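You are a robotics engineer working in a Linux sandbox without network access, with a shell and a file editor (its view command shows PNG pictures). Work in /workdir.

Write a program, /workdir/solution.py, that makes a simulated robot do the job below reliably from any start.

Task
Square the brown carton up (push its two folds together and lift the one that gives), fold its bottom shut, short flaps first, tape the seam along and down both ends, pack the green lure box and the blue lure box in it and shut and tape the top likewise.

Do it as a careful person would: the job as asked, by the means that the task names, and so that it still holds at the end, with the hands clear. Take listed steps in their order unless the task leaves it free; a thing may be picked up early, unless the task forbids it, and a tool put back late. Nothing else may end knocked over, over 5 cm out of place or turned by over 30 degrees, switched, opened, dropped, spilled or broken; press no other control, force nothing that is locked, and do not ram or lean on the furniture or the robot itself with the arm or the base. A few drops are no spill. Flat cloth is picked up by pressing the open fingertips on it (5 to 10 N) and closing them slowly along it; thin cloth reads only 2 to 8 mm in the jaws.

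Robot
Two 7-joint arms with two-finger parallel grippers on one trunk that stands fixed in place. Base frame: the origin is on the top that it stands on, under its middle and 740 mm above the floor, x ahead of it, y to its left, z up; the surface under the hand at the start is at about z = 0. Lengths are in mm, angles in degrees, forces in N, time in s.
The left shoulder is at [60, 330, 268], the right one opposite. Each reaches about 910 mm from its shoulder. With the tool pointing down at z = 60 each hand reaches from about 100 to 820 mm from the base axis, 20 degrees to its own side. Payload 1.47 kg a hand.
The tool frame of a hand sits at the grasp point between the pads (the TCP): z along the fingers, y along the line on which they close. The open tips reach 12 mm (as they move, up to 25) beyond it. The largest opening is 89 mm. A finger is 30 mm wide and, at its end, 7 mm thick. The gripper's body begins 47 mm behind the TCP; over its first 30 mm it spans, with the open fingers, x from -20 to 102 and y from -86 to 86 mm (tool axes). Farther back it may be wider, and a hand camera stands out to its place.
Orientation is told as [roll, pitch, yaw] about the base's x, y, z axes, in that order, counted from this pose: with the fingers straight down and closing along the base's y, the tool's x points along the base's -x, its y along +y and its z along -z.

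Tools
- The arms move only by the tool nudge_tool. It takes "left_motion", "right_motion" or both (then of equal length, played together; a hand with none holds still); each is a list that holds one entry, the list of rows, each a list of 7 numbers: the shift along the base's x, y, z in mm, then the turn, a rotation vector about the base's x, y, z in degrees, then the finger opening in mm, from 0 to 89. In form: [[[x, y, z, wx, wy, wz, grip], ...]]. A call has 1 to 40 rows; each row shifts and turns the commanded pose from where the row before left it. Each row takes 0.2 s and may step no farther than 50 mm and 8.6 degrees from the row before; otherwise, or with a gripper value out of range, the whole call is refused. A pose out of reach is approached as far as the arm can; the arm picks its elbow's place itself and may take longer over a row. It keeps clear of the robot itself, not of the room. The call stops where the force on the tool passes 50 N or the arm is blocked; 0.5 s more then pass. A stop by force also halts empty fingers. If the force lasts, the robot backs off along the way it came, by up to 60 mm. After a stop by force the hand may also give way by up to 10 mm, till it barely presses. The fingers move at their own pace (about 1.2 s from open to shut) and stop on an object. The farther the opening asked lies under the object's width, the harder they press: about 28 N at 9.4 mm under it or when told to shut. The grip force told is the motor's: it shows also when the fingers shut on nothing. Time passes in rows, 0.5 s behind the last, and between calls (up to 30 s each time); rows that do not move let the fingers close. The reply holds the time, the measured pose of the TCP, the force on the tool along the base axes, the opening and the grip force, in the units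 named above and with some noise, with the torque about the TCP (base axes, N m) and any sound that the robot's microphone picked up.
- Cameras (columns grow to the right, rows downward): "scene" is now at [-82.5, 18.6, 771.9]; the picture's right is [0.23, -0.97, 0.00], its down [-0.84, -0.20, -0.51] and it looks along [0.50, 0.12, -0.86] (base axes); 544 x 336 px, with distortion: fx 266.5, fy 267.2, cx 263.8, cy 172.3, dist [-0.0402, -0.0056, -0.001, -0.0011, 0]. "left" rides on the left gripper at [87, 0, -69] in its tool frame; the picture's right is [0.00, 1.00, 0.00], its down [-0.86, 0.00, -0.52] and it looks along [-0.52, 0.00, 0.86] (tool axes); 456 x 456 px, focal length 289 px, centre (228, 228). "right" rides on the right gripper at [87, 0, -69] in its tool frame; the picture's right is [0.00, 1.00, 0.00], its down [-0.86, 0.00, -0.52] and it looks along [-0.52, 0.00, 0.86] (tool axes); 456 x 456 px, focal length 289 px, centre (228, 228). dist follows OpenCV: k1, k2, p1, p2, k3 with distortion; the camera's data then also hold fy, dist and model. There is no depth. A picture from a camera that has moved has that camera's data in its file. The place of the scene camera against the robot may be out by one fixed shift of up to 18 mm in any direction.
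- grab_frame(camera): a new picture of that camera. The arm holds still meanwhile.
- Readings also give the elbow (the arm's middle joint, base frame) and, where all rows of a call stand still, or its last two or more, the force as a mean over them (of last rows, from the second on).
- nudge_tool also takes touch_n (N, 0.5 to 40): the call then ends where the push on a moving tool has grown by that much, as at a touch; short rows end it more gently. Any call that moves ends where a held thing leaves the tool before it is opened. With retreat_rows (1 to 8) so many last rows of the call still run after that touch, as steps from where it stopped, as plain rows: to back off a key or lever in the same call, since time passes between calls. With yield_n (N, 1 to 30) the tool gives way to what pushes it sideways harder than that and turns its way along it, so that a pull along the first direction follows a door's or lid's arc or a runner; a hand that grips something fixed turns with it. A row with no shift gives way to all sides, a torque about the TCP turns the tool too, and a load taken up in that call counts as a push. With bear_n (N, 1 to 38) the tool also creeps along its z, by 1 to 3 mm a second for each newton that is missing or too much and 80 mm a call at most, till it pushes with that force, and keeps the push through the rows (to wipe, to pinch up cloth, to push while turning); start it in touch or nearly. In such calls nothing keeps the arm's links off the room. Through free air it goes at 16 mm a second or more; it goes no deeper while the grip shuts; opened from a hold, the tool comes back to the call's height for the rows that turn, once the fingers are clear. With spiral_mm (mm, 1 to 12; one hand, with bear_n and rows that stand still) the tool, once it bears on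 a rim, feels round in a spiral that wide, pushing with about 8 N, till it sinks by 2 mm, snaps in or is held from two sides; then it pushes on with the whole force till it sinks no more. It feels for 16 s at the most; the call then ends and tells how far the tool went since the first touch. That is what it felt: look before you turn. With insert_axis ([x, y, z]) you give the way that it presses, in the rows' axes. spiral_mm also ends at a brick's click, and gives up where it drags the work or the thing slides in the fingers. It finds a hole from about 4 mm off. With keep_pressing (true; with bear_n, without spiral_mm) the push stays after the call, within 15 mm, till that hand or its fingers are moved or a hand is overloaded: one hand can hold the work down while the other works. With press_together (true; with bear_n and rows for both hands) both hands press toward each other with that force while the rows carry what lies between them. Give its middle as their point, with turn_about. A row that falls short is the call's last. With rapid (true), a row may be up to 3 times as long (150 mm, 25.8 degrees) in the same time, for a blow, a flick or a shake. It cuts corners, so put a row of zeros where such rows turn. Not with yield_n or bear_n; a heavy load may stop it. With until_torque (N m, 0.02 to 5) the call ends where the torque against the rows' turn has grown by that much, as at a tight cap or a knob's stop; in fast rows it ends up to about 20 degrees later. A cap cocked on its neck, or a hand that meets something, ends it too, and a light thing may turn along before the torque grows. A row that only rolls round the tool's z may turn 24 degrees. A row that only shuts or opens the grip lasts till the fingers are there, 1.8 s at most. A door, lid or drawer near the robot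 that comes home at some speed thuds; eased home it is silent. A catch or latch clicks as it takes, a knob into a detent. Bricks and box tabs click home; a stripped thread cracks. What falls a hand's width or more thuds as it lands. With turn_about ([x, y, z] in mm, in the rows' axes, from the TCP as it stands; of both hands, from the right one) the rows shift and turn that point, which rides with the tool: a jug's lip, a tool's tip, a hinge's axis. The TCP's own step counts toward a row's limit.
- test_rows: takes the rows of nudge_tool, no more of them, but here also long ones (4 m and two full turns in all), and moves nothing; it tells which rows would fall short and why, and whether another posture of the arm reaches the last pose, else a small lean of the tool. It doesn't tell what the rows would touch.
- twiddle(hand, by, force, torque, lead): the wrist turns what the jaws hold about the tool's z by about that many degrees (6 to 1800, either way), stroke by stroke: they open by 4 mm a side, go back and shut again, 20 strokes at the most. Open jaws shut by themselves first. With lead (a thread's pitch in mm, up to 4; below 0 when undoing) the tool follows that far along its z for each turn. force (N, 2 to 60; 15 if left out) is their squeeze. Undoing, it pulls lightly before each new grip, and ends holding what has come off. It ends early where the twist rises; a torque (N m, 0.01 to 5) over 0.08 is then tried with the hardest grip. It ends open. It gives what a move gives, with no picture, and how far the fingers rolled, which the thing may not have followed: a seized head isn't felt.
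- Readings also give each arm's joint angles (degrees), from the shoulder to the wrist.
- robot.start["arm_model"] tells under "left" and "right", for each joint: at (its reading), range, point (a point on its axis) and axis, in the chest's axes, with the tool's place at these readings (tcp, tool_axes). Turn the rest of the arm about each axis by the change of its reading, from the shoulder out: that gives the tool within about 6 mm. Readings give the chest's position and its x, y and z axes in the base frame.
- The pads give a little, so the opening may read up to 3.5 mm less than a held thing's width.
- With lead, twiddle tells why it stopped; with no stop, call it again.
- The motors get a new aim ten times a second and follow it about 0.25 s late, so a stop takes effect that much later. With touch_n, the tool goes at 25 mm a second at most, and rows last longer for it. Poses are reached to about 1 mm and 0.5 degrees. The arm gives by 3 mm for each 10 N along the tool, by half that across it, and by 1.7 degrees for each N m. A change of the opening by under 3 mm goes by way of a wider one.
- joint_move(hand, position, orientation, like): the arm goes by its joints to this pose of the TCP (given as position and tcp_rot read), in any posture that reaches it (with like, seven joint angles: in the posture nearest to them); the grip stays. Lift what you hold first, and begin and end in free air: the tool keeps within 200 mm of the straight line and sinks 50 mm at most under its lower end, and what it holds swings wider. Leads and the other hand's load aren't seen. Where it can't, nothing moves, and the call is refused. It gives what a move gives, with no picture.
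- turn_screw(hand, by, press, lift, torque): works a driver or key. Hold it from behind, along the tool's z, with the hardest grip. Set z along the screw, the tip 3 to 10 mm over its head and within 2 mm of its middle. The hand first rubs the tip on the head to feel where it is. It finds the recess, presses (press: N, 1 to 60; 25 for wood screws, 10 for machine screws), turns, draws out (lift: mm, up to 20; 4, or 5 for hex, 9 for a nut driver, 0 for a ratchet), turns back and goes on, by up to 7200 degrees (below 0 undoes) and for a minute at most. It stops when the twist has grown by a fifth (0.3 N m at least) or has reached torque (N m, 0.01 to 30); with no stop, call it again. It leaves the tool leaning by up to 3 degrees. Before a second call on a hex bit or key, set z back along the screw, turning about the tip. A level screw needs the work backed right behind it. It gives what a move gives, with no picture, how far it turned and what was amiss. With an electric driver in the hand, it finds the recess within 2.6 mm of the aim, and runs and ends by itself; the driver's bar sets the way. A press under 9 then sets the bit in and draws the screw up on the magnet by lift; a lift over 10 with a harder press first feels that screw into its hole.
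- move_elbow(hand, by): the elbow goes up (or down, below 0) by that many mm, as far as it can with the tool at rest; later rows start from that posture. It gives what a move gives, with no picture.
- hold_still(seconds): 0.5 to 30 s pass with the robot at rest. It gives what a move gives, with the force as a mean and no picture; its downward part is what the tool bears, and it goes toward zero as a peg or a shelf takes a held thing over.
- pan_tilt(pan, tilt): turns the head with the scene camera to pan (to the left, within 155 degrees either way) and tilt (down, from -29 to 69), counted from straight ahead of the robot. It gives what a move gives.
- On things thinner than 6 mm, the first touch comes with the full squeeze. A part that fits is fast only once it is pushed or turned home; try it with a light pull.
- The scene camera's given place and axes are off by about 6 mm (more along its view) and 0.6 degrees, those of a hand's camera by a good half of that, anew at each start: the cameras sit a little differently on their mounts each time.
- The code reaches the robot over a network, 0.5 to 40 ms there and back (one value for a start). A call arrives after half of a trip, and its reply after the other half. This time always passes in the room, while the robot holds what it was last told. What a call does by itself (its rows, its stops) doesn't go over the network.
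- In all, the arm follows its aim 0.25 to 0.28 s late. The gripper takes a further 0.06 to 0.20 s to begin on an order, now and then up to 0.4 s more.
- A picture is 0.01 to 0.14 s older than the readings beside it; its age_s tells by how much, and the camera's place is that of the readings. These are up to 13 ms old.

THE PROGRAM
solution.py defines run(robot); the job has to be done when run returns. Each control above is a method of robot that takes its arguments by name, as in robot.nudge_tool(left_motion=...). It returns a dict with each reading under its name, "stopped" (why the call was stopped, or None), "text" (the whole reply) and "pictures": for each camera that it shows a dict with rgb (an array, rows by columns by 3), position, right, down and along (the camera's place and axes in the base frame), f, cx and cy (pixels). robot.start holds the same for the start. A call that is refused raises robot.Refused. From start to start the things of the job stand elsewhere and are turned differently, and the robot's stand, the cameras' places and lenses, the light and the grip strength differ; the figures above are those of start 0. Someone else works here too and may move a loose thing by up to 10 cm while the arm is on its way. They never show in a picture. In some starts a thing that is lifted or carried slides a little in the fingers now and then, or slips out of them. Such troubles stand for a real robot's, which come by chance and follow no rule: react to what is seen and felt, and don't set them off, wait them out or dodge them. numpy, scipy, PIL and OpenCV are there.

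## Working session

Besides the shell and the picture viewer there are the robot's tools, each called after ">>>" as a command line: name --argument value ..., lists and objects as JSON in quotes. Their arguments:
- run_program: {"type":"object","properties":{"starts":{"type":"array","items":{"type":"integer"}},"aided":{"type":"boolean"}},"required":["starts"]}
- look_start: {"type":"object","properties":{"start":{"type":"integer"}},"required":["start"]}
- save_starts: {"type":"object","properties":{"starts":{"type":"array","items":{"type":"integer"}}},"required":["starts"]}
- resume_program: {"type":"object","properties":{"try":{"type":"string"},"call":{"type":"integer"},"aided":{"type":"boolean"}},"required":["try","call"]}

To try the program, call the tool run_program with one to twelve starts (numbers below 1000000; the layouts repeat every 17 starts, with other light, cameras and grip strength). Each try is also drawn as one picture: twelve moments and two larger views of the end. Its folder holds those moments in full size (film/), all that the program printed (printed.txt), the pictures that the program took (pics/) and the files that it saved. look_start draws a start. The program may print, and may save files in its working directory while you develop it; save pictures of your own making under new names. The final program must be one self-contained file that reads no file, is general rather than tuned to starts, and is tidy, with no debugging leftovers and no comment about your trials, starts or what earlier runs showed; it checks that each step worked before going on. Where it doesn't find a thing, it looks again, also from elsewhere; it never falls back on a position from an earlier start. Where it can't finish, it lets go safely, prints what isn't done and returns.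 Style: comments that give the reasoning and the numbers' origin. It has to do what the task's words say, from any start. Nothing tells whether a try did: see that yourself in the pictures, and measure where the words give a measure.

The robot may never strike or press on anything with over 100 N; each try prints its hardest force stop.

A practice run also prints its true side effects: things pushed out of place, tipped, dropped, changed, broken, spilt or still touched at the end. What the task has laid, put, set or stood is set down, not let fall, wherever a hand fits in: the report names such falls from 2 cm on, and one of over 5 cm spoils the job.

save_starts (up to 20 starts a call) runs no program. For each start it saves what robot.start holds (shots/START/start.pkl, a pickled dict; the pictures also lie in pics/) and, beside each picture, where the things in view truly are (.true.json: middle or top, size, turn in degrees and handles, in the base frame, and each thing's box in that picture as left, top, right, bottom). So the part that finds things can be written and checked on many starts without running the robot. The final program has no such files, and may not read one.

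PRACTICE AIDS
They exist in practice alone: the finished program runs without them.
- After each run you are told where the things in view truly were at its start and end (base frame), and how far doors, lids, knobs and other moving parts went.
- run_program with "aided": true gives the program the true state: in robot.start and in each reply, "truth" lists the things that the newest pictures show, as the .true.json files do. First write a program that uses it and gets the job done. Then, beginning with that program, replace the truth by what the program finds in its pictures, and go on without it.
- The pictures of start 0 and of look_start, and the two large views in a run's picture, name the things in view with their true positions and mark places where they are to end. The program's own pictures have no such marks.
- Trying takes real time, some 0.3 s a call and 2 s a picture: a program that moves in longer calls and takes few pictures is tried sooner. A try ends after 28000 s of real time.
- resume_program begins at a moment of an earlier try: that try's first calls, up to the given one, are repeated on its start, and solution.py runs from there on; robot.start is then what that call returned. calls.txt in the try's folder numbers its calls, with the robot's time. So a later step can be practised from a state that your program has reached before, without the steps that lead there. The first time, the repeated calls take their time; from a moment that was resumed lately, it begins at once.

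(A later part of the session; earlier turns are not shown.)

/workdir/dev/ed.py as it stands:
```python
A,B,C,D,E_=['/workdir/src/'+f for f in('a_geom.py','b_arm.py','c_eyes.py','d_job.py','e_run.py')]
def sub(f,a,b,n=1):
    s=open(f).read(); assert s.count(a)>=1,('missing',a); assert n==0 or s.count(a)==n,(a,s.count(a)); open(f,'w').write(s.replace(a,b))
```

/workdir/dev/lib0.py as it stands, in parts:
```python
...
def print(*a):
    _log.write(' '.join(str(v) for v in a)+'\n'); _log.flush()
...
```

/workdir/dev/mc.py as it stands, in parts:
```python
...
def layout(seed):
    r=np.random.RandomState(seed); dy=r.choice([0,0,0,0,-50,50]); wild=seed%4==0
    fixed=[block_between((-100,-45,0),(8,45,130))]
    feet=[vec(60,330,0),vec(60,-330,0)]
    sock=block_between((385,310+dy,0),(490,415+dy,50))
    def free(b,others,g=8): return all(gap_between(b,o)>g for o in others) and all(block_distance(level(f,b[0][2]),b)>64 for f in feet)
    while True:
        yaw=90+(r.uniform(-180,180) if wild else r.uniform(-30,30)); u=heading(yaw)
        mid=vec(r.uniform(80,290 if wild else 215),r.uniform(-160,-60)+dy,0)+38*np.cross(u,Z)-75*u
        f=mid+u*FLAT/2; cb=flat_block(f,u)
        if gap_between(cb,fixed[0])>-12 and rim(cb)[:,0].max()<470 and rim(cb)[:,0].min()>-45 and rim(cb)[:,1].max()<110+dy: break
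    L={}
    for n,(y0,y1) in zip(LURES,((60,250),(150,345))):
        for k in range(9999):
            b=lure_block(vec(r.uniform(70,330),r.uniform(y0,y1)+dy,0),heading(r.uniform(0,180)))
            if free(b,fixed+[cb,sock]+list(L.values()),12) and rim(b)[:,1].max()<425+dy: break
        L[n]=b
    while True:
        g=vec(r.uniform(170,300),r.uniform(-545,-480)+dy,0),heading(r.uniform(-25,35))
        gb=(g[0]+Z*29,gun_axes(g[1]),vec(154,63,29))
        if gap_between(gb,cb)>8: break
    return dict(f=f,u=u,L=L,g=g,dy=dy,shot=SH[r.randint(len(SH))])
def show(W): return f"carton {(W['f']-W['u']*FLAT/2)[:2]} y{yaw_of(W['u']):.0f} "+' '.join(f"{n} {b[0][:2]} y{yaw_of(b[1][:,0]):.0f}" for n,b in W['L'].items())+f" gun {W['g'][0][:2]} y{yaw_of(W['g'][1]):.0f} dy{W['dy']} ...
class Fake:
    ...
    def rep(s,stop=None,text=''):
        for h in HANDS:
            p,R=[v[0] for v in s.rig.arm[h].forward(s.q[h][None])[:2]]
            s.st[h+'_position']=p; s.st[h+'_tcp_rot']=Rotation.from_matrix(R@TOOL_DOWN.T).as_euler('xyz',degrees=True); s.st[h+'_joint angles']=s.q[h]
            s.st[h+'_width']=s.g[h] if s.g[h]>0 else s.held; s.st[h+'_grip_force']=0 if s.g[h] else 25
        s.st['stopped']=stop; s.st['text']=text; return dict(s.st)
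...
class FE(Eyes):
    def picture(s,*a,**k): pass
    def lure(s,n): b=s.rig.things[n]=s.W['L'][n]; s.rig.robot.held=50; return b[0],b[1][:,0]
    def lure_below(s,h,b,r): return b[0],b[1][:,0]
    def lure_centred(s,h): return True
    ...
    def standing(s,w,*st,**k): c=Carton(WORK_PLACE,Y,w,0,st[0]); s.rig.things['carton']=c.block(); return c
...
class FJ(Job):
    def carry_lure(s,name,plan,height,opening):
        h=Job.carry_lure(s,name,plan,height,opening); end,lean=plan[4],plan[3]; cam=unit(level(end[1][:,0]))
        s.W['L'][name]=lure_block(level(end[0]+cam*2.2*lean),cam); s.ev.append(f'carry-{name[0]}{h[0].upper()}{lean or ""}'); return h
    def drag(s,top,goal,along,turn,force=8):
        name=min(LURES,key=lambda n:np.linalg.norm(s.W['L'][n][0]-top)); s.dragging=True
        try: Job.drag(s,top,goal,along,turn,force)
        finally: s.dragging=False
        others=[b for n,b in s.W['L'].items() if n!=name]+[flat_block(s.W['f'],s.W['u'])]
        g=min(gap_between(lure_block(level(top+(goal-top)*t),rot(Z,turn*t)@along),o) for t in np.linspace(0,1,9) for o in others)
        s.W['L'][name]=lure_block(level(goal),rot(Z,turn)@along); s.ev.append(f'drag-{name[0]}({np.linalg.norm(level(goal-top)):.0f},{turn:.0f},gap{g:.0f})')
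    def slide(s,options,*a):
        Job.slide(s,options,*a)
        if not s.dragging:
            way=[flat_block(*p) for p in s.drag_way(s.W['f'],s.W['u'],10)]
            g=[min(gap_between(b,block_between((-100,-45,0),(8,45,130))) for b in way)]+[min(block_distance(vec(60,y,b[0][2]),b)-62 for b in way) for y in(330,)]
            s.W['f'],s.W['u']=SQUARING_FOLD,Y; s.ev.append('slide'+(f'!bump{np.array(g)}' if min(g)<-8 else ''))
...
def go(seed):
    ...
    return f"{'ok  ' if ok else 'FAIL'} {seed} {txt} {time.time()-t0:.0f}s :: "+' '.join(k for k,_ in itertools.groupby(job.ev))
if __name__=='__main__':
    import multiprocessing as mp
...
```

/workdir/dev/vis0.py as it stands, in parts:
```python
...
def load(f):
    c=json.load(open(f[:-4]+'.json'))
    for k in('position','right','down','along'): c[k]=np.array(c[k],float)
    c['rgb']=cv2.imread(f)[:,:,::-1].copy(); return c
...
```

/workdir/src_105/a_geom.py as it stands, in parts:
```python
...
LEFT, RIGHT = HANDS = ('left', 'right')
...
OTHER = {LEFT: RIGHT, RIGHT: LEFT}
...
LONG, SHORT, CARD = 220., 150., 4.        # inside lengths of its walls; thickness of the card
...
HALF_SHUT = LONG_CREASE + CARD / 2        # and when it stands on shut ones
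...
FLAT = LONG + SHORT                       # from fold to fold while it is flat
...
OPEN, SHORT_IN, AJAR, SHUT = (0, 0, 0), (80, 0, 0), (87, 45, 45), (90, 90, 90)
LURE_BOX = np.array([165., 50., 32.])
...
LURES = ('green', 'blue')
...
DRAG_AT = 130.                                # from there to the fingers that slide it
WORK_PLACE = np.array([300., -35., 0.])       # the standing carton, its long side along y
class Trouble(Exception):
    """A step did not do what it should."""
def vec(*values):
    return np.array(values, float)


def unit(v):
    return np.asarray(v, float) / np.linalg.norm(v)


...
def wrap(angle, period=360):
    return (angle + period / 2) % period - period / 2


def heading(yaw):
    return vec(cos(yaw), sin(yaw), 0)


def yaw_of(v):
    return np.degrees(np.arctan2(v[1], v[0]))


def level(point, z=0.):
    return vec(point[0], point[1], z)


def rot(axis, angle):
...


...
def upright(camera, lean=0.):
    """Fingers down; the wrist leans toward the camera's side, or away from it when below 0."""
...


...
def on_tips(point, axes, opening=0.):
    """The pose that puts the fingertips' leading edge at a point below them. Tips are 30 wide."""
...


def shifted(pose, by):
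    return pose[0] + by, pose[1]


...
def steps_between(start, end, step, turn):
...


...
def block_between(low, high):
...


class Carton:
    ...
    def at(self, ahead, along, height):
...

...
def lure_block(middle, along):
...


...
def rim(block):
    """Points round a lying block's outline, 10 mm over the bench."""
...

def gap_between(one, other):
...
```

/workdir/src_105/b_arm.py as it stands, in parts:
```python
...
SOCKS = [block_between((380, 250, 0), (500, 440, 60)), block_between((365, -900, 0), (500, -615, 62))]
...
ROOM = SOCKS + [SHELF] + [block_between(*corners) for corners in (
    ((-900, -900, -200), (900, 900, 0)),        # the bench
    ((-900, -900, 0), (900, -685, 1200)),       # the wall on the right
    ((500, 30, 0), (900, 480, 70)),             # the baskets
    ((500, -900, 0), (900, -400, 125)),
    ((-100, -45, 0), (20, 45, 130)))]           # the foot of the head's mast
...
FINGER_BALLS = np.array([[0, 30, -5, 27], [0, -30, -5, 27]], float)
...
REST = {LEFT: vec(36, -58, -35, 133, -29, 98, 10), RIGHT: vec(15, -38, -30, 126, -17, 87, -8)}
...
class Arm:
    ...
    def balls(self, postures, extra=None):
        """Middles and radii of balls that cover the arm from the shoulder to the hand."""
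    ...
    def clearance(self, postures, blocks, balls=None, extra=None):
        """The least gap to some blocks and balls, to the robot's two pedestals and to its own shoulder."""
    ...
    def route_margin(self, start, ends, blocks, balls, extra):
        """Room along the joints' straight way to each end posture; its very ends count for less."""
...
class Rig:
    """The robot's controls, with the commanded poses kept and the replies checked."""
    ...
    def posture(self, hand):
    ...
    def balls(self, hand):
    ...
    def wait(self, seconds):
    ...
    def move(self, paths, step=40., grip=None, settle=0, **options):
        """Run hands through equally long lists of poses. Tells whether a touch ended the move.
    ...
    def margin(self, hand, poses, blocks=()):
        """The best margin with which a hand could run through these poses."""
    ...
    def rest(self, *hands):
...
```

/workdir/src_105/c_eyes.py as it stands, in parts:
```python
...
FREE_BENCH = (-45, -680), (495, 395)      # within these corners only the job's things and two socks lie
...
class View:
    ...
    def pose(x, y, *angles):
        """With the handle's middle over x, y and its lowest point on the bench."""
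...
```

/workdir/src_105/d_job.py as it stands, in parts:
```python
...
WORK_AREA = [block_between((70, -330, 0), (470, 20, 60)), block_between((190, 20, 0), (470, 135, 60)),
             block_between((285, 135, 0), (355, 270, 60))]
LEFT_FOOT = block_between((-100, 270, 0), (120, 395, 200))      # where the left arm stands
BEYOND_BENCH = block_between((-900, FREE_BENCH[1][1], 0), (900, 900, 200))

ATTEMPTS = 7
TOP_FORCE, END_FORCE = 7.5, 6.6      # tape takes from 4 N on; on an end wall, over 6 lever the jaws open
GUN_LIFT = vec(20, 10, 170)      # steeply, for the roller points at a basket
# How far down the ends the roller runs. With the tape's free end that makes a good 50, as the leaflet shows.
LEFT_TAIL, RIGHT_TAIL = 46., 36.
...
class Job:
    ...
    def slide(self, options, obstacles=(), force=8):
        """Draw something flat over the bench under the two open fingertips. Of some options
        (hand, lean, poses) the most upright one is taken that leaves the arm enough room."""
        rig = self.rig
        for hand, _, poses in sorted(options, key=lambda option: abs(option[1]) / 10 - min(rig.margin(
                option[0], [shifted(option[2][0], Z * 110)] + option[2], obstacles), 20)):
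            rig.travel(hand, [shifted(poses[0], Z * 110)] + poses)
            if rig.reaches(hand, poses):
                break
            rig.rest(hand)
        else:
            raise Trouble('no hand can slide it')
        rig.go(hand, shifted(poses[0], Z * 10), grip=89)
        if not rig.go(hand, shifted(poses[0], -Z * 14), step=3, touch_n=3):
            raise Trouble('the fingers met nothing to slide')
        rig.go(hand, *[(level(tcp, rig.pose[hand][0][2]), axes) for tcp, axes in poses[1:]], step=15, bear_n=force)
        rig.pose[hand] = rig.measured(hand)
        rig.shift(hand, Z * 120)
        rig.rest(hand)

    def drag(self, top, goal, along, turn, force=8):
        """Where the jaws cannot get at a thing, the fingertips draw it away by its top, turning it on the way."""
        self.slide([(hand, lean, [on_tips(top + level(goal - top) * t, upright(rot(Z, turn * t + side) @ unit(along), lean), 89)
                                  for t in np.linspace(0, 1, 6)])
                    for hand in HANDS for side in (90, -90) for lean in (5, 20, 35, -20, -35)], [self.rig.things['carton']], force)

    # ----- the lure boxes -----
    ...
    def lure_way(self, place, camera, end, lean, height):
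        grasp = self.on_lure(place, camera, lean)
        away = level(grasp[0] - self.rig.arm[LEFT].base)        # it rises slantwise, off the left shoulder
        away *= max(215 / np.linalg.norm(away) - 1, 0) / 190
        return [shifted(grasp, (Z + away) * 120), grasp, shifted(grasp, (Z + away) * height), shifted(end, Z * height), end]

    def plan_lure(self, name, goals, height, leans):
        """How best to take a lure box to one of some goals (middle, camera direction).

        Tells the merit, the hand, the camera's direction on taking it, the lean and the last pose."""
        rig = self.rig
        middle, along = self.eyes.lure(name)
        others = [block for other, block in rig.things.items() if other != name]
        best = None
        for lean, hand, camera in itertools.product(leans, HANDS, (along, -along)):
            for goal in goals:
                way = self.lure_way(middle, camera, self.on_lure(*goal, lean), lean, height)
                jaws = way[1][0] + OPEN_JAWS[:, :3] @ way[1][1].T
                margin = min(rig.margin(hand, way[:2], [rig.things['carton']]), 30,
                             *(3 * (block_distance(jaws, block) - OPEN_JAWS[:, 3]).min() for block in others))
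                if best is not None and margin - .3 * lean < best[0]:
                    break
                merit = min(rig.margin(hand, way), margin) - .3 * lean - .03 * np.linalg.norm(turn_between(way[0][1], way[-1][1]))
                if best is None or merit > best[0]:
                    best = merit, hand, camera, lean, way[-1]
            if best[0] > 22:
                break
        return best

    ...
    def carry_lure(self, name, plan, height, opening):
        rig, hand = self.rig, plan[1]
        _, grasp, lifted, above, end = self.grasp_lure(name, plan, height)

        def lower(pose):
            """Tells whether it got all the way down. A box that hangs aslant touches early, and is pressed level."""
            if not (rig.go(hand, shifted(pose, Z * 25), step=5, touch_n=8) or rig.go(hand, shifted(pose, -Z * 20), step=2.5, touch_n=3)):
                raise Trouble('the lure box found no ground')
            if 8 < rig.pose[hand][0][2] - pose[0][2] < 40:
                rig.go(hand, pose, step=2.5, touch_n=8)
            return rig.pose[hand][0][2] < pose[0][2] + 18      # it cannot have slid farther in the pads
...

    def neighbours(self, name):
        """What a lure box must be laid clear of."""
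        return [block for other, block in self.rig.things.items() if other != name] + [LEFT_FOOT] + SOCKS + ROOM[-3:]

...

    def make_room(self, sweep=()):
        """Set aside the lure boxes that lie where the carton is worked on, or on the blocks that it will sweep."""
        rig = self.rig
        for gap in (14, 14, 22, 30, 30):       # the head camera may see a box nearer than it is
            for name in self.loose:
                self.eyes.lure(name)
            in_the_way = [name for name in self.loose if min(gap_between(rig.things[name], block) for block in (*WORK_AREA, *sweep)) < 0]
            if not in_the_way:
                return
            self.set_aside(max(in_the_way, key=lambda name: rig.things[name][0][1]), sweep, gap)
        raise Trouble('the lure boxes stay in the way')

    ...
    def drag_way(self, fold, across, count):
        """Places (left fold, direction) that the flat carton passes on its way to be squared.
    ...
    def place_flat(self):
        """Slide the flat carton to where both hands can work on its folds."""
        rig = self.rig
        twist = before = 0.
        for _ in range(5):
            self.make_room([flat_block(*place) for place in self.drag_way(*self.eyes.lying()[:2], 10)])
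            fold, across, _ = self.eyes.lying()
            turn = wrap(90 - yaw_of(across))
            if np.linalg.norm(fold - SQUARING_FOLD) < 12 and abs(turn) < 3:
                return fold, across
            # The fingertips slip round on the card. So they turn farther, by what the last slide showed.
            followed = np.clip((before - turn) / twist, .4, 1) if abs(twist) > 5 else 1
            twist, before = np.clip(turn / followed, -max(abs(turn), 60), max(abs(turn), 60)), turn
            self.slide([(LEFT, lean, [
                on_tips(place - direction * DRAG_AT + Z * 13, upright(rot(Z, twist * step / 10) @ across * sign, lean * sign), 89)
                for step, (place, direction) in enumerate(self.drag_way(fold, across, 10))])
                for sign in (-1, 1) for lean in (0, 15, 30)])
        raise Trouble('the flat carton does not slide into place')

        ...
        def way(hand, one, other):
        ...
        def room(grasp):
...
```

```bash
cd /workdir/dev; cat > mc_map.py <<'E'
from mc import *
def one(a):
    x,y,yaw=a
    W=layout(2); W['L']['green']=lure_block(vec(x,y,0),heading(yaw)); r=Fake(W); job=FJ(r); r.rig=job.rig; job.eyes=FE(job.rig); job.W=job.eyes.W=W
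    r.q={h:REST[h].copy() for h in HANDS}; job.rig.last.update(r.rep())
    c=job.eyes.standing(HALF_SHUT,OPEN); middle, along = c.at(0, 0, 2 * CARD + 16), rot(Z, 30) @ c.along
    p=job.plan_lure('green', [(middle - c.along * 6 * sign, along * sign) for sign in (1, -1)], 190, (0,))
    return f"{max(p[0],-99):4.0f}{p[1][0]}"
if __name__=='__main__':
    import multiprocessing as mp
    xs=range(70,341,30); ys=range(360,89,-30)
    with mp.Pool(2) as p:
        for yaw in (0,30,60,90,120,150):
            R=p.map(one,[(x,y,yaw) for y in ys for x in xs]); print('yaw',yaw,list(xs))
            for i,y in enumerate(ys): print(f'{y:4}',''.join(R[i*len(xs):(i+1)*len(xs)]))
E
time python3 mc_map.py; python3 - <<'E'
import sys; sys.path.insert(0,'/workdir/dev')
from mc import *
for s in (26,30,43,98,108,147):
    W=layout(s); st=pickle.load(open(f"/workdir/shots/{W['shot']}/start.pkl",'rb')); print(W['shot'],[(st[h+'_position'],st[h+'_joint angles']) for h in HANDS])
print(st['arm_model']['right']['range'])
E
```

```text
yaw 0 [70, 100, 130, 160, 190, 220, 250, 280, 310, 340]
 360  -99l -99l -99l -99l -99l -99l   8l  28l  27l  27l
 330  -99l -89r -59r -29r  -6r  -7r   5l  27l  27l  27l
 300  -81r -63r -46r -22r   6r  28r  23r  28l  27l  27l
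 270  -81r -56r -27r  -4r  19r  28r  28r  28l  27l  27l
 240  -60r -39r -16r  11r  28r  28r  28r  28l  28l  28l
 210  -38r -19r   4r  26r  28r  28r  28l  28l  28l  28l
 180  -13r   3r  23r  28r  22r  19l  19l  19l  19l  19l
 150   11r  25r  28r  27r   4l -41l -41l -41l -41l -41l
 120   18l  26r  26l  19l  -6l -65l -99l -99l -99l -99l
  90   13l  16l  23l  -3l -17l -65l -99l -99l -99l -99l
yaw 30 [70, 100, 130, 160, 190, 220, 250, 280, 310, 340]
 360  -99l -99l -99l -99l -99l -99l   7l  27l  26l  16l
 330  -99l -84r -58r -29r  -7r  -7r   4l  26l  26l  16l
 300  -86r -80r -51r -22r   7r  27r  23r  25l  26l  16l
 270  -75r -72r -48r -19r  10r  27r  27r  27l  26l  19l
 240  -61r -46r -30r  -7r  19r  27r  27r  27l  26l  26l
 210  -39r -20r  -6r  12r  27r  27r  27l  27l  26l  26l
 180  -13r   2r  21r  24r  21r  24l  23l  24l  24l  24l
 150    9r  17r  27r  10l -17l -17l -17l -17l -17l -17l
 120   15r  22r  27r   1l -69l -99l -99l -99l -99l -93l
  90    4l  24l  27l   1l -69l -99l -99l -99l -99l -95l
yaw 60 [70, 100, 130, 160, 190, 220, 250, 280, 310, 340]
 360  -99l -99l -99l -99l -99l -99l   8l  26l  23l  14l
 330  -99l -83r -61r -34r  -8r  -9r   5l  27l  23l  14l
 300  -80r -91r -67r -37r  -7r  21r  22r  27l  23l  14l
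 270  -73r -61r -50r -27r  -0r  28r  27r  26l  23l  14l
 240  -60r -36r -24r  -8r  15r  28r  28r  26l  28l  24l
 210  -38r -19r   4r  16r  28r  28r  27l  27l  28l  27l
 180  -13r   3r  23r  28r  28r  23l  24l  28l  28l  27l
 150   15r  26r  28r  14l  12l  12l  10l  10l  10l  10l
 120   24r  28r  18l -31l -38l -38l -38l -38l -38l -20l
  90    7r  23l  15r -46l -99l -99l -99l -99l -99l -50r
yaw 90 [70, 100, 130, 160, 190, 220, 250, 280, 310, 340]
 360  -99l -99l -99l -99l -99l -99l   8l  28l  21l  15l
 330  -99l -93r -73r -43r -13r  -6r   6l  27l  21l  15l
 300  -79r -67r -59r -35r  -8r  21r  25r  26l  21l  15l
 270  -73r -44r -33r -16r   6r  29r  25r  26l  21l  15l
 240  -60r -35r  -8r   8r  26r  29r  29r  29l  22l  16l
 210  -52r -18r   5r  29r  29r  29r  29r  29l  29l  29l
 180  -24r   4r  18r  29r  29r  29r  25l  29l  29l  29l
 150   -8l   5r  27r  29r  18l   5l   5l   5l   5l   5l
 120   18l  22l  26l   8l   3l -24l -25l -25l -25l -25l
  90    9l  21l  11l -34l -34l -38l -51l -51l -51l -51l
yaw 120 [70, 100, 130, 160, 190, 220, 250, 280, 310, 340]
 360  -99l -99l -99l -99l -99l -99l   7l  30l  25l  16l
 330  -99l -81r -59r -32r  -5r  -5r   6l  28l  25l  16l
 300  -78r -61r -42r -17r   8r  30r  26r  28l  25l  16l
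 270  -72r -55r -31r  -3r  24r  29r  30r  30l  25l  16l
 240  -59r -34r -12r  10r  30r  30r  23l  22l  25l  16l
 210  -37r -17r   6r  18r  23r  30r  30l  30l  27l  19l
 180  -11r   5r  18r   7r  27r  29l  30l  30l  30l  30l
 150   17r  30r  20r  19l  13l  11l  11l  11l  11l  11l
 120   19r  30r  26l  16l -12l -19l -19l -36l -36l -36l
  90  -10l  12l  27l   5l -15l -44l -49l -90l -99l -99l
yaw 150 [70, 100, 130, 160, 190, 220, 250, 280, 310, 340]
 360  -99l -99l -99l -99l -99l -99l   9l  23l  27l  18l
 330  -99l -82r -56r -28r  -6r  -6r   6l  28l  29l  18l
 300  -79r -76r -51r -22r   8r  29r  24r  25l  27l  18l
 270  -73r -47r -34r -11r  16r  29r  25r  26l  29l  18l
 240  -60r -35r  -9r   8r  29r  29r  22l  26l  29l  18l
 210  -37r -18r   5r  29r  29r  26r  29l  29l  29l  18l
 180  -12r   4r  19r  22r  27r  27l  26l  26l  26l  26l
 150   16r  22r   9r  16l  25l   4l -15l -15l -15l -15l
 120    9l  21l  25l   8l  -5l -12l -61l -99l -99l -99l
  90   -8l  22r  29l   0l -30l -38l -63l -99l -99l -99l
137 [([357.4, 293.8, 321.7], [61.8, -47.7, -35.9, 131.3, -25.7, 90.4, -144.3]), ([665.0, -330.1, 215.8], [-39.0, 39.6, 56.8, 80.9, -33.2, 77.2, -161.0])]
137 [([357.4, 293.8, 321.7], [61.8, -47.7, -35.9, 131.3, -25.7, 90.4, -144.3]), ([665.0, -330.1, 215.8], [-39.0, 39.6, 56.8, 80.9, -33.2, 77.2, -161.0])]
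137 [([357.4, 293.8, 321.7], [61.8, -47.7, -35.9, 131.3, -25.7, 90.4, -144.3]), ([665.0, -330.1, 215.8], [-39.0, 39.6, 56.8, 80.9, -33.2, 77.2, -161.0])]
137 [([357.4, 293.8, 321.7], [61.8, -47.7, -35.9, 131.3, -25.7, 90.4, -144.3]), ([665.0, -330.1, 215.8], [-39.0, 39.6, 56.8, 80.9, -33.2, 77.2, -161.0])]
137 [([357.4, 293.8, 321.7], [61.8, -47.7, -35.9, 131.3, -25.7, 90.4, -144.3]), ([665.0, -330.1, 215.8], [-39.0, 39.6, 56.8, 80.9, -33.2, 77.2, -161.0])]
137 [([357.4, 293.8, 321.7], [61.8, -47.7, -35.9, 131.3, -25.7, 90.4, -144.3]), ([665.0, -330.1, 215.8], [-39.0, 39.6, 56.8, 80.9, -33.2, 77.2, -161.0])]
[[-175.0, 175.0], [-116.0, 118.0], [-175.0, 175.0], [-3.0, 181.0], [-175.0, 175.0], [-95.0, 178.0], [-175.0, 175.0]]
real	3m20.726s
user	6m26.395s
sys	0m0.696s
```

```bash
cd /workdir/dev; cat > e107.py <<'E'
from ed import *
s=open(D).read()
a=s.index("    def neighbours(self, name):"); b=s.index("    def make_room(self")
s=s[:a]+'''    def neighbours(self, *names):
        """What some lure boxes must be laid clear of."""
        return [block for other, block in self.rig.things.items() if other not in names] + [LEFT_FOOT] + SOCKS + ROOM[-3:]

    def parking_moves(self, name, sweep, gap):
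        """Moves (name, block) that get a lure box out of the carton's way by some gap, the easiest first.
        Where the other box takes up the room, that is the one to move."""
        things, other = self.rig.things, LURES[1 - LURES.index(name)]
        places = [place for place in PARKING if all(gap_between(place, block) > gap for block in (*WORK_AREA, *sweep))
                  and all(gap_between(place, block) > JAW_ROOM for block in self.neighbours(*LURES))]

        def effort(name, place):
            """The way it goes, and more within 215 of the left arm's foot, where a box is hard to take up again."""
            return (np.linalg.norm(place[0] - things[name][0]) + 60 * (1 - abs(place[1][:, 0] @ things[name][1][:, 0]))
                    + 6 * max(215 - np.linalg.norm(level(place[0] - self.rig.arm[LEFT].base)), 0))

        def moves(name, beside, room=JAW_ROOM):
            return [(effort(name, place), name, place) for place in places
                    if gap_between(place, beside) > room and steps_between(place, things[name], 8, 10) > 1]

        found = moves(name, things[other])
        if min((move[0] for move in found), default=999) > 300:       # what a second move counts as
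            found += [(300 + first + min((move[0] for move in moves(name, place, JAW_ROOM + 8)), default=999), other, place)
                      for first, _, place in moves(other, things[name])]
        if not found:
            raise Trouble(f'there is no room to set the {name} lure box aside')
        return [move[1:] for move in sorted(found, key=lambda move: move[0])]

    def set_aside(self, name, sweep=(), gap=14):
        moves = self.parking_moves(name, sweep, gap)
        name, (goal, axes, _) = moves[0]
        plan = self.plan_lure(name, [(goal, axes[:, 0]), (goal, -axes[:, 0])], 42, (0, 14, 26))
        if plan[0] > -5:
            return self.rig.rest(self.carry_lure(name, plan, 42, 75))
        middle, along = self.rig.things[name][0], self.rig.things[name][1][:, 0]
        others = [block for other, block in self.rig.things.items() if other != name]

        def bumps(goal, turn):
            return sum(gap_between(lure_block(middle + (goal - middle) * t, rot(Z, turn * t) @ along), block) < 0
                       for t in np.linspace(0, 1, 7) for block in others)

        goal, turn = min(((place[0], wrap(yaw_of(place[1][:, 0]) - yaw_of(along), 180)) for moved, place in moves[:30] if moved == name),
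                         key=lambda way: bumps(*way))
        self.drag(level(middle, LURE_BOX[2]), goal, along, turn)

'''+s[b:]
open(D,'w').write(s)
sub(D,'''BEYOND_BENCH = block_between((-900, FREE_BENCH[1][1], 0), (900, 900, 200))
''','''BEYOND_BENCH = block_between((-900, FREE_BENCH[1][1], 0), (900, 900, 200))
# Where a lure box may wait, and the room that an open jaw needs beside it.
PARKING = [block for block in (lure_block(vec(x, y, 0), heading(yaw)) for x in range(70, 311, 15) for y in range(60, 361, 15)
                               for yaw in range(0, 180, 30)) if rim(block)[:, 1].max() < FREE_BENCH[1][1] - 10]
JAW_ROOM = 30.
''')
sub(D,'''shifted(end, Z * height), end]
''','''shifted(end, Z * height), end,
                shifted(end, Z * max(height, 110))]
''')
sub(D,"best = merit, hand, camera, lean, way[-1]","best = merit, hand, camera, lean, way[-2]")
sub(D,"_, grasp, lifted, above, end = self.grasp_lure","_, grasp, lifted, above, end, _ = self.grasp_lure")
sub(D,"the lean and the last pose.","the lean and the pose at the goal.")
E
PYTHONPATH=. python3 e107.py; time python3 mc.py -s 8 16 23 36 63 71 76 108 111 112 113 118 122 155 167 | cut -c1-330
```

```text
ok   8 carton [235. -27.] y-174 green [175. 215.] y4 blue [184. 153.] y5 gun [ 205. -494.] y32 dy0 8s :: | drag-b(195,-5,gap-10) slide | slidegun | carry-gR | carry-bL | slidegun |
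ok   16 carton [200. -95.] y157 green [217. 198.] y63 blue [150. 288.] y71 gun [ 195. -527.] y-17 dy0 9s :: | carry-bL26 carry-gR slide | slidegun | carry-gR | carry-bL | slidegun |
ok   23 carton [ 156. -149.] y100 green [219. 144.] y33 blue [173. 244.] y70 gun [ 257. -496.] y25 dy0 10s :: | carry-bR14 carry-gR26 slide | carry-gR | carry-bL |
ok   36 carton [ 199. -107.] y86 green [307. 253.] y9 blue [150. 263.] y61 gun [ 227. -442.] y-17 dy50 11s :: | carry-bR26 carry-gL slide | slidegun | carry-gL | carry-bR | slidegun |
FAIL 63 carton [ 119. -278.] y89 green [284. 152.] y141 blue [117. 117.] y81 gun [ 287. -560.] y31 dy-50 3s :: | carry-gR [1 the left hand cannot reach [ 120. -230.  141.] @aim_camera/place_flat/slide/travel]
ok   71 carton [ 150. -151.] y106 green [114. 205.] y36 blue [307. 250.] y9 gun [ 188. -484.] y22 dy0 10s :: | carry-bL14 slide!bump[-10. 202.] | carry-gR26 carry-gL | carry-bL |
ok   76 carton [ 132. -159.] y96 green [163. 223.] y102 blue [297. 265.] y37 gun [ 286. -486.] y-17 dy0 10s :: | carry-gR26 carry-bL slide!bump[-10. 201.] | slidegun | carry-gR | carry-bL | slidegun |
ok   108 carton [235. -28.] y-175 green [301. 227.] y89 blue [183. 246.] y100 gun [ 203. -537.] y16 dy0 9s :: [0 a pose is out of reach @survey/go/move] | carry-bL14 carry-gL14 slide | slidegun | carry-gL | carry-bR | slidegun |
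ok   111 carton [ 152. -270.] y78 green [239. 124.] y128 blue [143. 226.] y32 gun [ 264. -570.] y12 dy-50 13s :: | carry-gL14 slide | slidegun | carry-gL14 carry-gL | carry-bR26 carry-bL | slidegun |
ok   112 carton [ 228. -108.] y165 green [194. 126.] y45 blue [179. 249.] y45 gun [ 283. -560.] y13 dy-50 11s :: | carry-bL26 carry-gR26 slide | slidegun | carry-gR | carry-bL | slidegun |
ok   113 carton [ 151. -137.] y75 green [147. 259.] y55 blue [297. 346.] y88 gun [ 285. -442.] y3 dy50 11s :: | carry-gR26 carry-bL14 slide | slidegun | carry-gR | carry-bL | slidegun |
ok   118 carton [ 241. -172.] y83 green [145. 229.] y43 blue [312. 175.] y111 gun [ 207. -533.] y-15 dy0 11s :: | carry-gR26 carry-bL14 slide | slidegun | carry-gL | carry-bL | slidegun |
ok   122 carton [ 168. -180.] y102 green [176. 176.] y105 blue [290. 314.] y79 gun [ 261. -486.] y-5 dy0 9s :: | carry-bL14 carry-gR slide | slidegun | carry-gR | carry-bL | slidegun |
ok   155 carton [ 182. -260.] y82 green [146.  39.] y150 blue [305. 107.] y130 gun [ 252. -537.] y3 dy-50 10s :: | carry-bR carry-gL14 slide | carry-gL14 carry-gL | carry-bR |
ok   167 carton [ 152. -183.] y106 green [320. 168.] y174 blue [175. 226.] y40 gun [ 274. -536.] y2 dy0 9s :: | carry-bR14 carry-gL14 slide | carry-gL | carry-bR |
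real	1m13.440s
user	2m20.031s
sys	0m2.375s
```

```bash
cd /workdir/dev; grep -c drag /workdir/v/mc1.txt; grep drag /workdir/v/mc1.txt | grep -o 'drag[^ ]*' | tr '\n' ' '; cat > e108.py <<'E'
from ed import *
sub(D,'''# Where a lure box may wait, and the room that an open jaw needs beside it.
PARKING = [block for block in (lure_block(vec(x, y, 0), heading(yaw)) for x in range(70, 311, 15) for y in range(60, 361, 15)
                               for yaw in range(0, 180, 30)) if rim(block)[:, 1].max() < FREE_BENCH[1][1] - 10]
JAW_ROOM = 30.
''','''# Where a lure box may wait. To take it up again the right hand needs it 160 from the left arm's axis,
# and the left hand, which alone reaches past y = 300, needs 205.
PARKING = [lure_block(vec(x, y, 0), heading(yaw)) for x in range(70, 311, 15) for y in range(60, 361, 15)
           for yaw in range(0, 180, 30) if np.hypot(x - 60, y - 330) >= (205 if y > 300 else 160)]
JAW_ROOM = 30.      # what an open jaw needs beside a box
''')
sub(D,"for block in (*WORK_AREA, *sweep))\n                  and","for block in (*WORK_AREA, *sweep))\n                  and gap_between(place, BEYOND_BENCH) > 10\n                  and")
sub(D,'''"""The way it goes, and more within 215 of the left arm's foot, where a box is hard to take up again."""''','''"""The way it goes, and more within 215 of the left arm's axis, where the hands have little room."""''')
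E
PYTHONPATH=. python3 e108.py
cat > mc_sl.py <<'E'
from mc import *
def one(a):
    x,y,yaw=a
    W=layout(2); r=Fake(W); job=FJ(r); r.rig=job.rig
    r.q={h:REST[h].copy() for h in HANDS}; job.rig.last.update(r.rep())
    across=heading(yaw); fold=vec(x,y,0)+across*FLAT/2; twist=wrap(90-yaw); out=[]
    for at,ah in ((130,0),(130,50),(70,0),(70,50)):
        m=[]
        for sign in(-1,1):
            for lean in (0,15,30):
                P=[on_tips(place - direction * at +np.cross(direction,Z)*ah+ Z * 13, upright(rot(Z, twist * step / 10) @ across * sign, lean * sign), 89) for step, (place, direction) in enumerate(job.drag_way(fold, across, 10))]
                m.append(job.rig.margin(LEFT,[shifted(P[0],Z*110)]+P))
        out.append(max(max(m),-99))
    return f"{a} {vec(*out)}"
if __name__=='__main__':
    import multiprocessing as mp
    with mp.Pool(2) as p:
        for l in p.imap(one,[(x,y,yaw) for yaw in (65,90,115) for y in(-220,-250,-285) for x in (110,150)]): print(l)
E
python3 mc_sl.py
```

```text
3
drag-b(181,-5,gap-10) drag-g(129,5,gap30) drag-b(102,18,gap57) (110, -220, 65) [31. 40. 57. 46.]
(150, -220, 65) [46. 46. 65. 46.]
(110, -250, 65) [25. 31. 50. 46.]
(150, -250, 65) [32. 46. 65. 46.]
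(110, -285, 65) [ 6. 28. 31. 46.]
(150, -285, 65) [31. 45. 57. 46.]
(110, -220, 90) [24. 36. 17. 46.]
(150, -220, 90) [32. 46. 43. 46.]
(110, -250, 90) [11. 31. 16. 43.]
(150, -250, 90) [28. 43. 42. 46.]
(110, -285, 90) [-14.   9.  23.  32.]
(150, -285, 90) [ 3. 36. 31. 46.]
(110, -220, 115) [ 6. 35.  7. 46.]
(150, -220, 115) [19. 43. 31. 46.]
(110, -250, 115) [-9. 13. -3. 30.]
(150, -250, 115) [-5. 30. 13. 46.]
(110, -285, 115) [-38. -13.  -5.  18.]
(150, -285, 115) [-28.   7.   7.  34.]
```

```bash
cd /workdir/dev; cat > e109.py <<'E'
from ed import *
sub(D,'''(hand, lean, poses) the most upright one is taken that leaves the arm enough room."""''','''(hand, cost, poses) the cheapest is taken; each mm that the arm's room lacks of 20 adds 1."""''')
sub(D,"key=lambda option: abs(option[1]) / 10 - min(","key=lambda option: option[1] - min(")
sub(D,'''        self.slide([(hand, lean, [on_tips(top + level(goal - top) * t, upright(rot(Z, turn * t + side) @ unit(along), lean), 89)
                                  for t in np.linspace(0, 1, 6)])
                    for hand in HANDS for side in (90, -90) for lean in (5, 20, 35, -20, -35)], [self.rig.things['carton']], force)
''','''        self.slide([(hand, abs(lean) / 10, [
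            on_tips(top + level(goal - top) * t, upright(rot(Z, turn * t + side) @ unit(along), lean), 89) for t in np.linspace(0, 1, 6)])
            for hand in HANDS for side in (90, -90) for lean in (5, 20, 35, -20, -35)], [self.rig.things['carton']], force)
''')
sub(D,'''            self.slide([(LEFT, lean, [
                on_tips(place - direction * DRAG_AT + Z * 13, upright(rot(Z, twist * step / 10) @ across * sign, lean * sign), 89)
                for step, (place, direction) in enumerate(self.drag_way(fold, across, 10))])
                for sign in (-1, 1) for lean in (0, 15, 30)])
''','''            # Close to the right arm's foot they may have to take it farther out.
            out = unit(WORK_PLACE - fold + across * FLAT / 2)
            self.slide([(LEFT, lean / 10 + farther / 6, [
                on_tips(place - direction * DRAG_AT + rot(Z, turn * step / 10) @ out * farther + Z * 13,
                        upright(rot(Z, twist * step / 10) @ across * sign, lean * sign), 89)
                for step, (place, direction) in enumerate(self.drag_way(fold, across, 10))])
                for farther in (0, 60) for sign in (-1, 1) for lean in (0, 15, 30)])
''')
E
PYTHONPATH=. python3 e109.py
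sed -i 's/s.ev.append(.slide.+(f.!bump.*$/s.ev.append("slide")/' mc.py
cat > mcs <<'E'
#!/bin/bash
wc -l $1; grep -c FAIL $1; sed 's/\[0 a pose[^]]*\]//' $1 | grep -E 'FAIL|\[[0-9] |gap-' | cut -c1-400
E
chmod +x mcs; nohup python3 mc.py 0 600 > /workdir/v/mc2.txt 2>&1 &
sleep 570; ./mcs /workdir/v/mc2.txt
```

```text
160 /workdir/v/mc2.txt
0
ok   8 carton [235. -27.] y-174 green [175. 215.] y4 blue [184. 153.] y5 gun [ 205. -494.] y32 dy0 7s :: | drag-b(195,-5,gap-10) slide | slidegun | carry-gR | carry-bL | slidegun |
ok   13 carton [ 242. -141.] y96 green [228. 211.] y70 blue [314. 255.] y85 gun [ 251. -500.] y-8 dy0 11s :: | drag-b(252,-25,gap-10) carry-gR slide | slidegun | carry-gR | carry-bR | slidegun |
```

```bash
cd /workdir/dev; sleep 420; ./mcs /workdir/v/mc2.txt; pkill -f mc.py; python3 - <<'E'
s=open('mc.py').read()
s=s.replace("def lure(s,n): b=s.rig.things[n]=s.W['L'][n]; s.rig.robot.held=50; return b[0],b[1][:,0]",
"def lure(s,n):\n        b=s.W['L'][n]; r=s.W['r']; b=s.rig.things[n]=lure_block(b[0]+s.W['bias']+level(r.normal(0,1.5,3)),rot(Z,r.normal(0,1.2))@b[1][:,0]); s.rig.robot.held=50; return b[0],b[1][:,0]")
s=s.replace("def lure_below(s,h,b,r): return b[0],b[1][:,0]","def lure_below(s,h,b,r): b=min(s.W['L'].values(),key=lambda t:np.linalg.norm(t[0]-b[0])); return b[0],b[1][:,0]")
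s=s.replace("return dict(f=f,","return dict(r=r,bias=level(r.normal(0,3,3)),f=f,")
s=s.replace("b=lure_block(vec(r.uniform(70,330),r.uniform(y0,y1)+dy,0),heading(r.uniform(0,180)))","b=lure_block(vec(r.uniform(70,330),r.uniform(y0,y1)+dy,0)+(seed%4==1)*heading(r.uniform(0,360))*r.uniform(40,100),heading(r.uniform(0,180)))")
s=s.replace("and rim(b)[:,1].max()<425+dy: break","and rim(b)[:,1].max()<425+dy and rim(b)[:,0].min()>-45 and rim(b)[:,0].max()<495: break")
open('mc.py','w').write(s)
E
python3 - <<'E'
import sys; sys.path.insert(0,'/workdir/dev')
from ed import *
sub(D,"for moved, place in moves[:30] if","for moved, place in moves if")
E
nohup python3 mc.py 1000 1600 > /workdir/v/mc3.txt 2>&1 &
```

```text
280 /workdir/v/mc2.txt
7
ok   8 carton [235. -27.] y-174 green [175. 215.] y4 blue [184. 153.] y5 gun [ 205. -494.] y32 dy0 7s :: | drag-b(195,-5,gap-10) slide | slidegun | carry-gR | carry-bL | slidegun |
ok   13 carton [ 242. -141.] y96 green [228. 211.] y70 blue [314. 255.] y85 gun [ 251. -500.] y-8 dy0 11s :: | drag-b(252,-25,gap-10) carry-gR slide | slidegun | carry-gR | carry-bR | slidegun |
FAIL 189 carton [ 223. -189.] y83 green [212. 193.] y37 blue [238. 306.] y165 gun [ 228. -522.] y-14 dy0 4s :: | [1 the right hand cannot reach [260. 303. 156.] @aim_camera/place_flat/make_room/set_aside/carry_lure/grasp_lure/travel]
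FAIL 217 carton [ 182. -146.] y66 green [222. 133.] y138 blue [ 70. 228.] y19 gun [ 293. -517.] y31 dy0 15s :: | carry-gR slide | slidegun | carry-gR | [4 the left hand cannot reach [ 69. 233. 161.] @pack/set_aside/drag/slide/travel]
FAIL 224 carton [ 185. -246.] y74 green [87. 70.] y110 blue [160. 263.] y77 gun [ 297. -566.] y10 dy-50 6s :: | [1 a pose is out of reach @aim_camera/place_flat/make_room/set_aside/carry_lure/go/move] [1 what the right hand held has slipped out @aim_camera/place_flat/make_room/set_aside/carry_lure/grasp_lure/set_grip/move/check_loads] [1 a pose is out of reach @aim_camera/place_flat/make_room/set_
FAIL 225 carton [ 131. -167.] y98 green [238. 227.] y25 blue [103. 231.] y52 gun [ 189. -487.] y-14 dy0 15s :: | carry-gR slide | slidegun | carry-gR | [4 the left hand cannot reach [ 99. 235. 161.] @pack/set_aside/drag/slide/travel]
FAIL 234 carton [ 136. -180.] y89 green [224. 250.] y82 blue [ 82. 233.] y32 gun [ 278. -539.] y-9 dy0 14s :: | slide | slidegun | carry-gR | [4 the left hand cannot reach [ 80. 237. 161.] @pack/set_aside/drag/slide/travel]
FAIL 265 carton [ 197. -126.] y64 green [130. 140.] y40 blue [ 72. 219.] y26 gun [ 232. -470.] y20 dy50 13s :: | slide | carry-gR | [4 the left hand cannot reach [ 69. 224. 161.] @pack/set_aside/drag/slide/travel]
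FAIL 266 carton [ 235. -136.] y103 green [216. 203.] y131 blue [218. 342.] y22 gun [ 202. -543.] y12 dy0 13s :: | carry-gL14 slide | [2 the right hand has no free way @bring_gun/travel/assume]
```

```bash
cd /workdir/dev; sleep 570; ./mcs /workdir/v/mc3.txt
```

```text
154 /workdir/v/mc3.txt
1
FAIL 1105 carton [ 156. -226.] y68 green [105. 236.] y48 blue [305. 191.] y29 gun [ 213. -520.] y4 dy0 12s :: | carry-bL14 slide | [3 the left hand cannot reach [101. 238. 161.] @pack/set_aside/drag/slide/travel] [3 the left hand cannot reach [101. 236. 161.] @pack/set_aside/drag/slide/travel] [3 the right hand cannot reach [100. 239. 159.] @pack/set_aside/drag/slide/travel]
ok   1122 carton [ 211. -156.] y117 green [311. 153.] y41 blue [ 73. 219.] y12 gun [ 255. -490.] y35 dy50 15s :: | carry-gL14 slide | slidegun | carry-gL | [4 a pose is out of reach @pack/set_aside/drag/slide/go/move] carry-bR26 carry-bL | slidegun |
```

```bash
cd /workdir/dev; pkill -f mc.py; cat > mc_dbg.py <<'E'
from mc import *
import mc
o=Job.slide
def sl(s,options,obstacles=(),force=8):
    if len(options)==20:
        print(options[0][2][0][0],options[0][2][-1][0])
        for h,c,P in options: print(h,c,P[0][1][:,0]*100,P[0][1][:,2]*100,[round(s.rig.margin(h,Q,obstacles)) for Q in([shifted(P[0],Z*110)],[shifted(P[0],Z*50)],[P[0]],[P[-1]],[shifted(P[0],Z*110)]+P)])
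        raise SystemExit
    o(s,options,obstacles,force)
Job.slide=sl
for sd in (217,225):
    try: go(sd)
    except SystemExit: pass
Job.slide=o
oa=Rig.assume
def asm(s,hand,ends,margins=0):
    try: oa(s,hand,ends,margins)
    except Trouble:
        print('start',s.posture(hand),s.pose[hand][0]); print(ends,margins); arm=s.arm[hand]; blocks, extra = ROOM + list(s.things.values()), np.vstack([FINGER_BALLS, s.load[hand]])
        print(arm.route_margin(s.posture(hand),ends,blocks,s.balls(OTHER[hand]),extra),arm.clearance(s.posture(hand)[None],blocks,s.balls(OTHER[hand]),extra)); raise SystemExit
Rig.assume=asm
try: go(266)
except SystemExit: pass
Rig.assume=oa
print(go(224))
E
python3 mc_dbg.py; grep -n -B3 -A3 -i 'refus' /workdir/runs/105_start170/calls.txt | cut -c1-220 | head -30
```

```text
ok   224 carton [ 185. -246.] y74 green [87. 70.] y74 blue [288. 183.] y105 gun [ 271. -595.] y-3 dy-50 7s :: | carry-bR carry-gR14 slide | slidegun | carry-gL | carry-bR | slidegun |
```

```bash
cd /workdir/dev; python3 - <<'E'
s=open('mc.py').read()
s=s.replace("+(seed%4==1)*heading(r.uniform(0,360))*r.uniform(40,100)","+((seed%4==1)*heading(r.uniform(0,360))*r.uniform(40,100) if seed>=1000 else 0)")
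s=s.replace("bias=level(r.normal(0,3,3))","bias=level(r.normal(0,3,3))*(seed>=1000)")
open('mc.py','w').write(s)
E
python3 mc_dbg.py; sed -n 60,100p /workdir/runs/105_start170/calls.txt | cut -c1-100 | head -3; grep -n joint_move /workdir/runs/105_start170/calls.txt | cut -c1-60 | sed -n 30,60p | tr '\n' ';'
```

```text
[ 78. 217.  45.] [70. 91. 45.]
left 0.5 [-34.  94.  -9.] [   3.   -8. -100.] [-58, -999, -999, 18, -999]
left 2.0 [-32.  88. -34.] [ 12. -32. -94.] [-999, -999, -999, -999, -999]
left 3.5 [-28.  77. -57.] [ 20. -54. -82.] [-999, -999, -999, -999, -999]
left 2.0 [-32.  88.  34.] [-12.  32. -94.] [-47, -47, -47, 10, -47]
left 3.5 [-28.  77.  57.] [-20.  54. -82.] [-16, -16, -16, -12, -44]
left 0.5 [ 34. -94.  -9.] [  -3.    8. -100.] [-29, -999, -999, 22, -999]
left 2.0 [ 32. -88. -34.] [-12.  32. -94.] [3, 3, -32, 10, -31]
left 3.5 [ 28. -77. -57.] [-20.  54. -82.] [36, 35, 30, -12, -12]
left 2.0 [ 32. -88.  34.] [ 12. -32. -94.] [-999, -999, -999, -999, -999]
left 3.5 [ 28. -77.  57.] [ 20. -54. -82.] [-999, -999, -999, -999, -999]
right 0.5 [-34.  94.  -9.] [   3.   -8. -100.] [-58, -58, -58, 18, -58]
right 2.0 [-32.  88. -34.] [ 12. -32. -94.] [-79, -87, -88, -13, -91]
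right 3.5 [-28.  77. -57.] [ 20. -54. -82.] [-92, -87, -87, -66, -92]
right 2.0 [-32.  88.  34.] [-12.  32. -94.] [-71, -46, -46, 10, -71]
right 3.5 [-28.  77.  57.] [-20.  54. -82.] [-55, -31, -16, -35, -55]
right 0.5 [ 34. -94.  -9.] [  -3.    8. -100.] [-64, -51, -47, 18, -64]
right 2.0 [ 32. -88. -34.] [-12.  32. -94.] [-39, -16, 3, 10, -39]
right 3.5 [ 28. -77. -57.] [-20.  54. -82.] [-8, 9, 36, -37, -12]
right 2.0 [ 32. -88.  34.] [ 12. -32. -94.] [-79, -87, -88, -13, -91]
right 3.5 [ 28. -77.  57.] [ 20. -54. -82.] [-92, -87, -87, -66, -92]
[113. 220.  45.] [127. 113.  45.]
left 0.5 [-76.  65.  -9.] [   7.   -6. -100.] [-36, -999, -999, 24, -999]
left 2.0 [-71.  61. -34.] [ 26. -22. -94.] [-999, -999, -999, -999, -999]
left 3.5 [-62.  53. -57.] [ 44. -37. -82.] [-999, -999, -999, -999, -999]
left 2.0 [-71.  61.  34.] [-26.  22. -94.] [-29, -29, -29, 27, -29]
left 3.5 [-62.  53.  57.] [-44.  37. -82.] [-5, -5, -5, -13, -13]
left 0.5 [ 76. -65.  -9.] [  -7.    6. -100.] [-15, -999, -999, 12, -999]
left 2.0 [ 71. -61. -34.] [-26.  22. -94.] [12, 8, -22, -5, -23]
left 3.5 [ 62. -53. -57.] [-44.  37. -82.] [38, 38, 33, -16, -16]
left 2.0 [ 71. -61.  34.] [ 26. -22. -94.] [-999, -999, -999, -999, -999]
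left 3.5 [ 62. -53.  57.] [ 44. -37. -82.] [-999, -999, -999, -999, -999]
right 0.5 [-76.  65.  -9.] [   7.   -6. -100.] [-56, -36, -36, 45, -56]
right 2.0 [-71.  61. -34.] [ 26. -22. -94.] [-61, -76, -91, 3, -91]
right 3.5 [-62.  53. -57.] [ 44. -37. -82.] [-95, -92, -72, -28, -108]
right 2.0 [-71.  61.  34.] [-26.  22. -94.] [-68, -29, -29, 27, -68]
right 3.5 [-62.  53.  57.] [-44.  37. -82.] [-36, -17, -5, -13, -36]
right 0.5 [ 76. -65.  -9.] [  -7.    6. -100.] [-49, -28, -24, 12, -49]
right 2.0 [ 71. -61. -34.] [-26.  22. -94.] [-17, 1, 12, -5, -17]
right 3.5 [ 62. -53. -57.] [-44.  37. -82.] [16, 30, 38, -16, -16]
right 2.0 [ 71. -61.  34.] [ 26. -22. -94.] [-61, -76, -91, 3, -91]
right 3.5 [ 62. -53.  57.] [ 44. -37. -82.] [-95, -92, -72, -28, -108]
Could not get the hands clear: a pose is out of reach.
Could not get the hands clear: a pose is out of reach.
Could not get the hands clear: a pose is out of reach.
FAIL 224 carton [ 185. -246.] y74 green [87. 70.] y110 blue [160. 263.] y77 gun [ 297. -566.] y10 dy-50 5s :: | [1 a pose is out of reach @aim_camera/place_flat/make_room/set_aside/carry_lure/go/move] [1 what the right hand held has slipped out @aim_camera/place_flat/make_room/set_aside/carry_lure/grasp_lure/set_grip/move/check_loads] [1 a pose is out of reach @aim_camera/place_flat/make_room/set_aside/carry_lure/lower/go/move]
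60 86.2 s nudge_tool
61 87.4 s nudge_tool
62 90.0 s joint_move
149:149 250.7 s joint_move;150:150 253.2 s joint_move;159:159 292.4 s joint_move;160:160 294.1 s joint_move;164:164 301.0 s joint_move;165:165 304.1 s joint_move;169:169 319.6 s joint_move;170:170 322.6 s joint_move;173:173 327.0 s joint_move;174:174 329.1 s joint_move;175:175 332.5 s joint_move;179:179 346.1 s joint_move;180:180 347.7 s joint_move;181:181 350.6 s joint_move;189:189 355.6 s joint_move;190:190 357.7 s joint_move;199:199 370.4 s joint_move;213:213 391.7 s joint_move;218:218 401.4 s joint_move;219:219 403.1 s joint_move;221:221 408.4 s joint_move;228:228 412.2 s joint_move;229:229 414.3 s joint_move;238:238 427.1 s joint_move;250:250 445.1 s joint_move;251:251 447.7 s joint_move;265:265 473.2 s joint_move;303:303 543.0 s joint_move;305:305 546.1 s joint_move;306:306 548.4 s joint_move;311:311 559.6 s joint_move;
```

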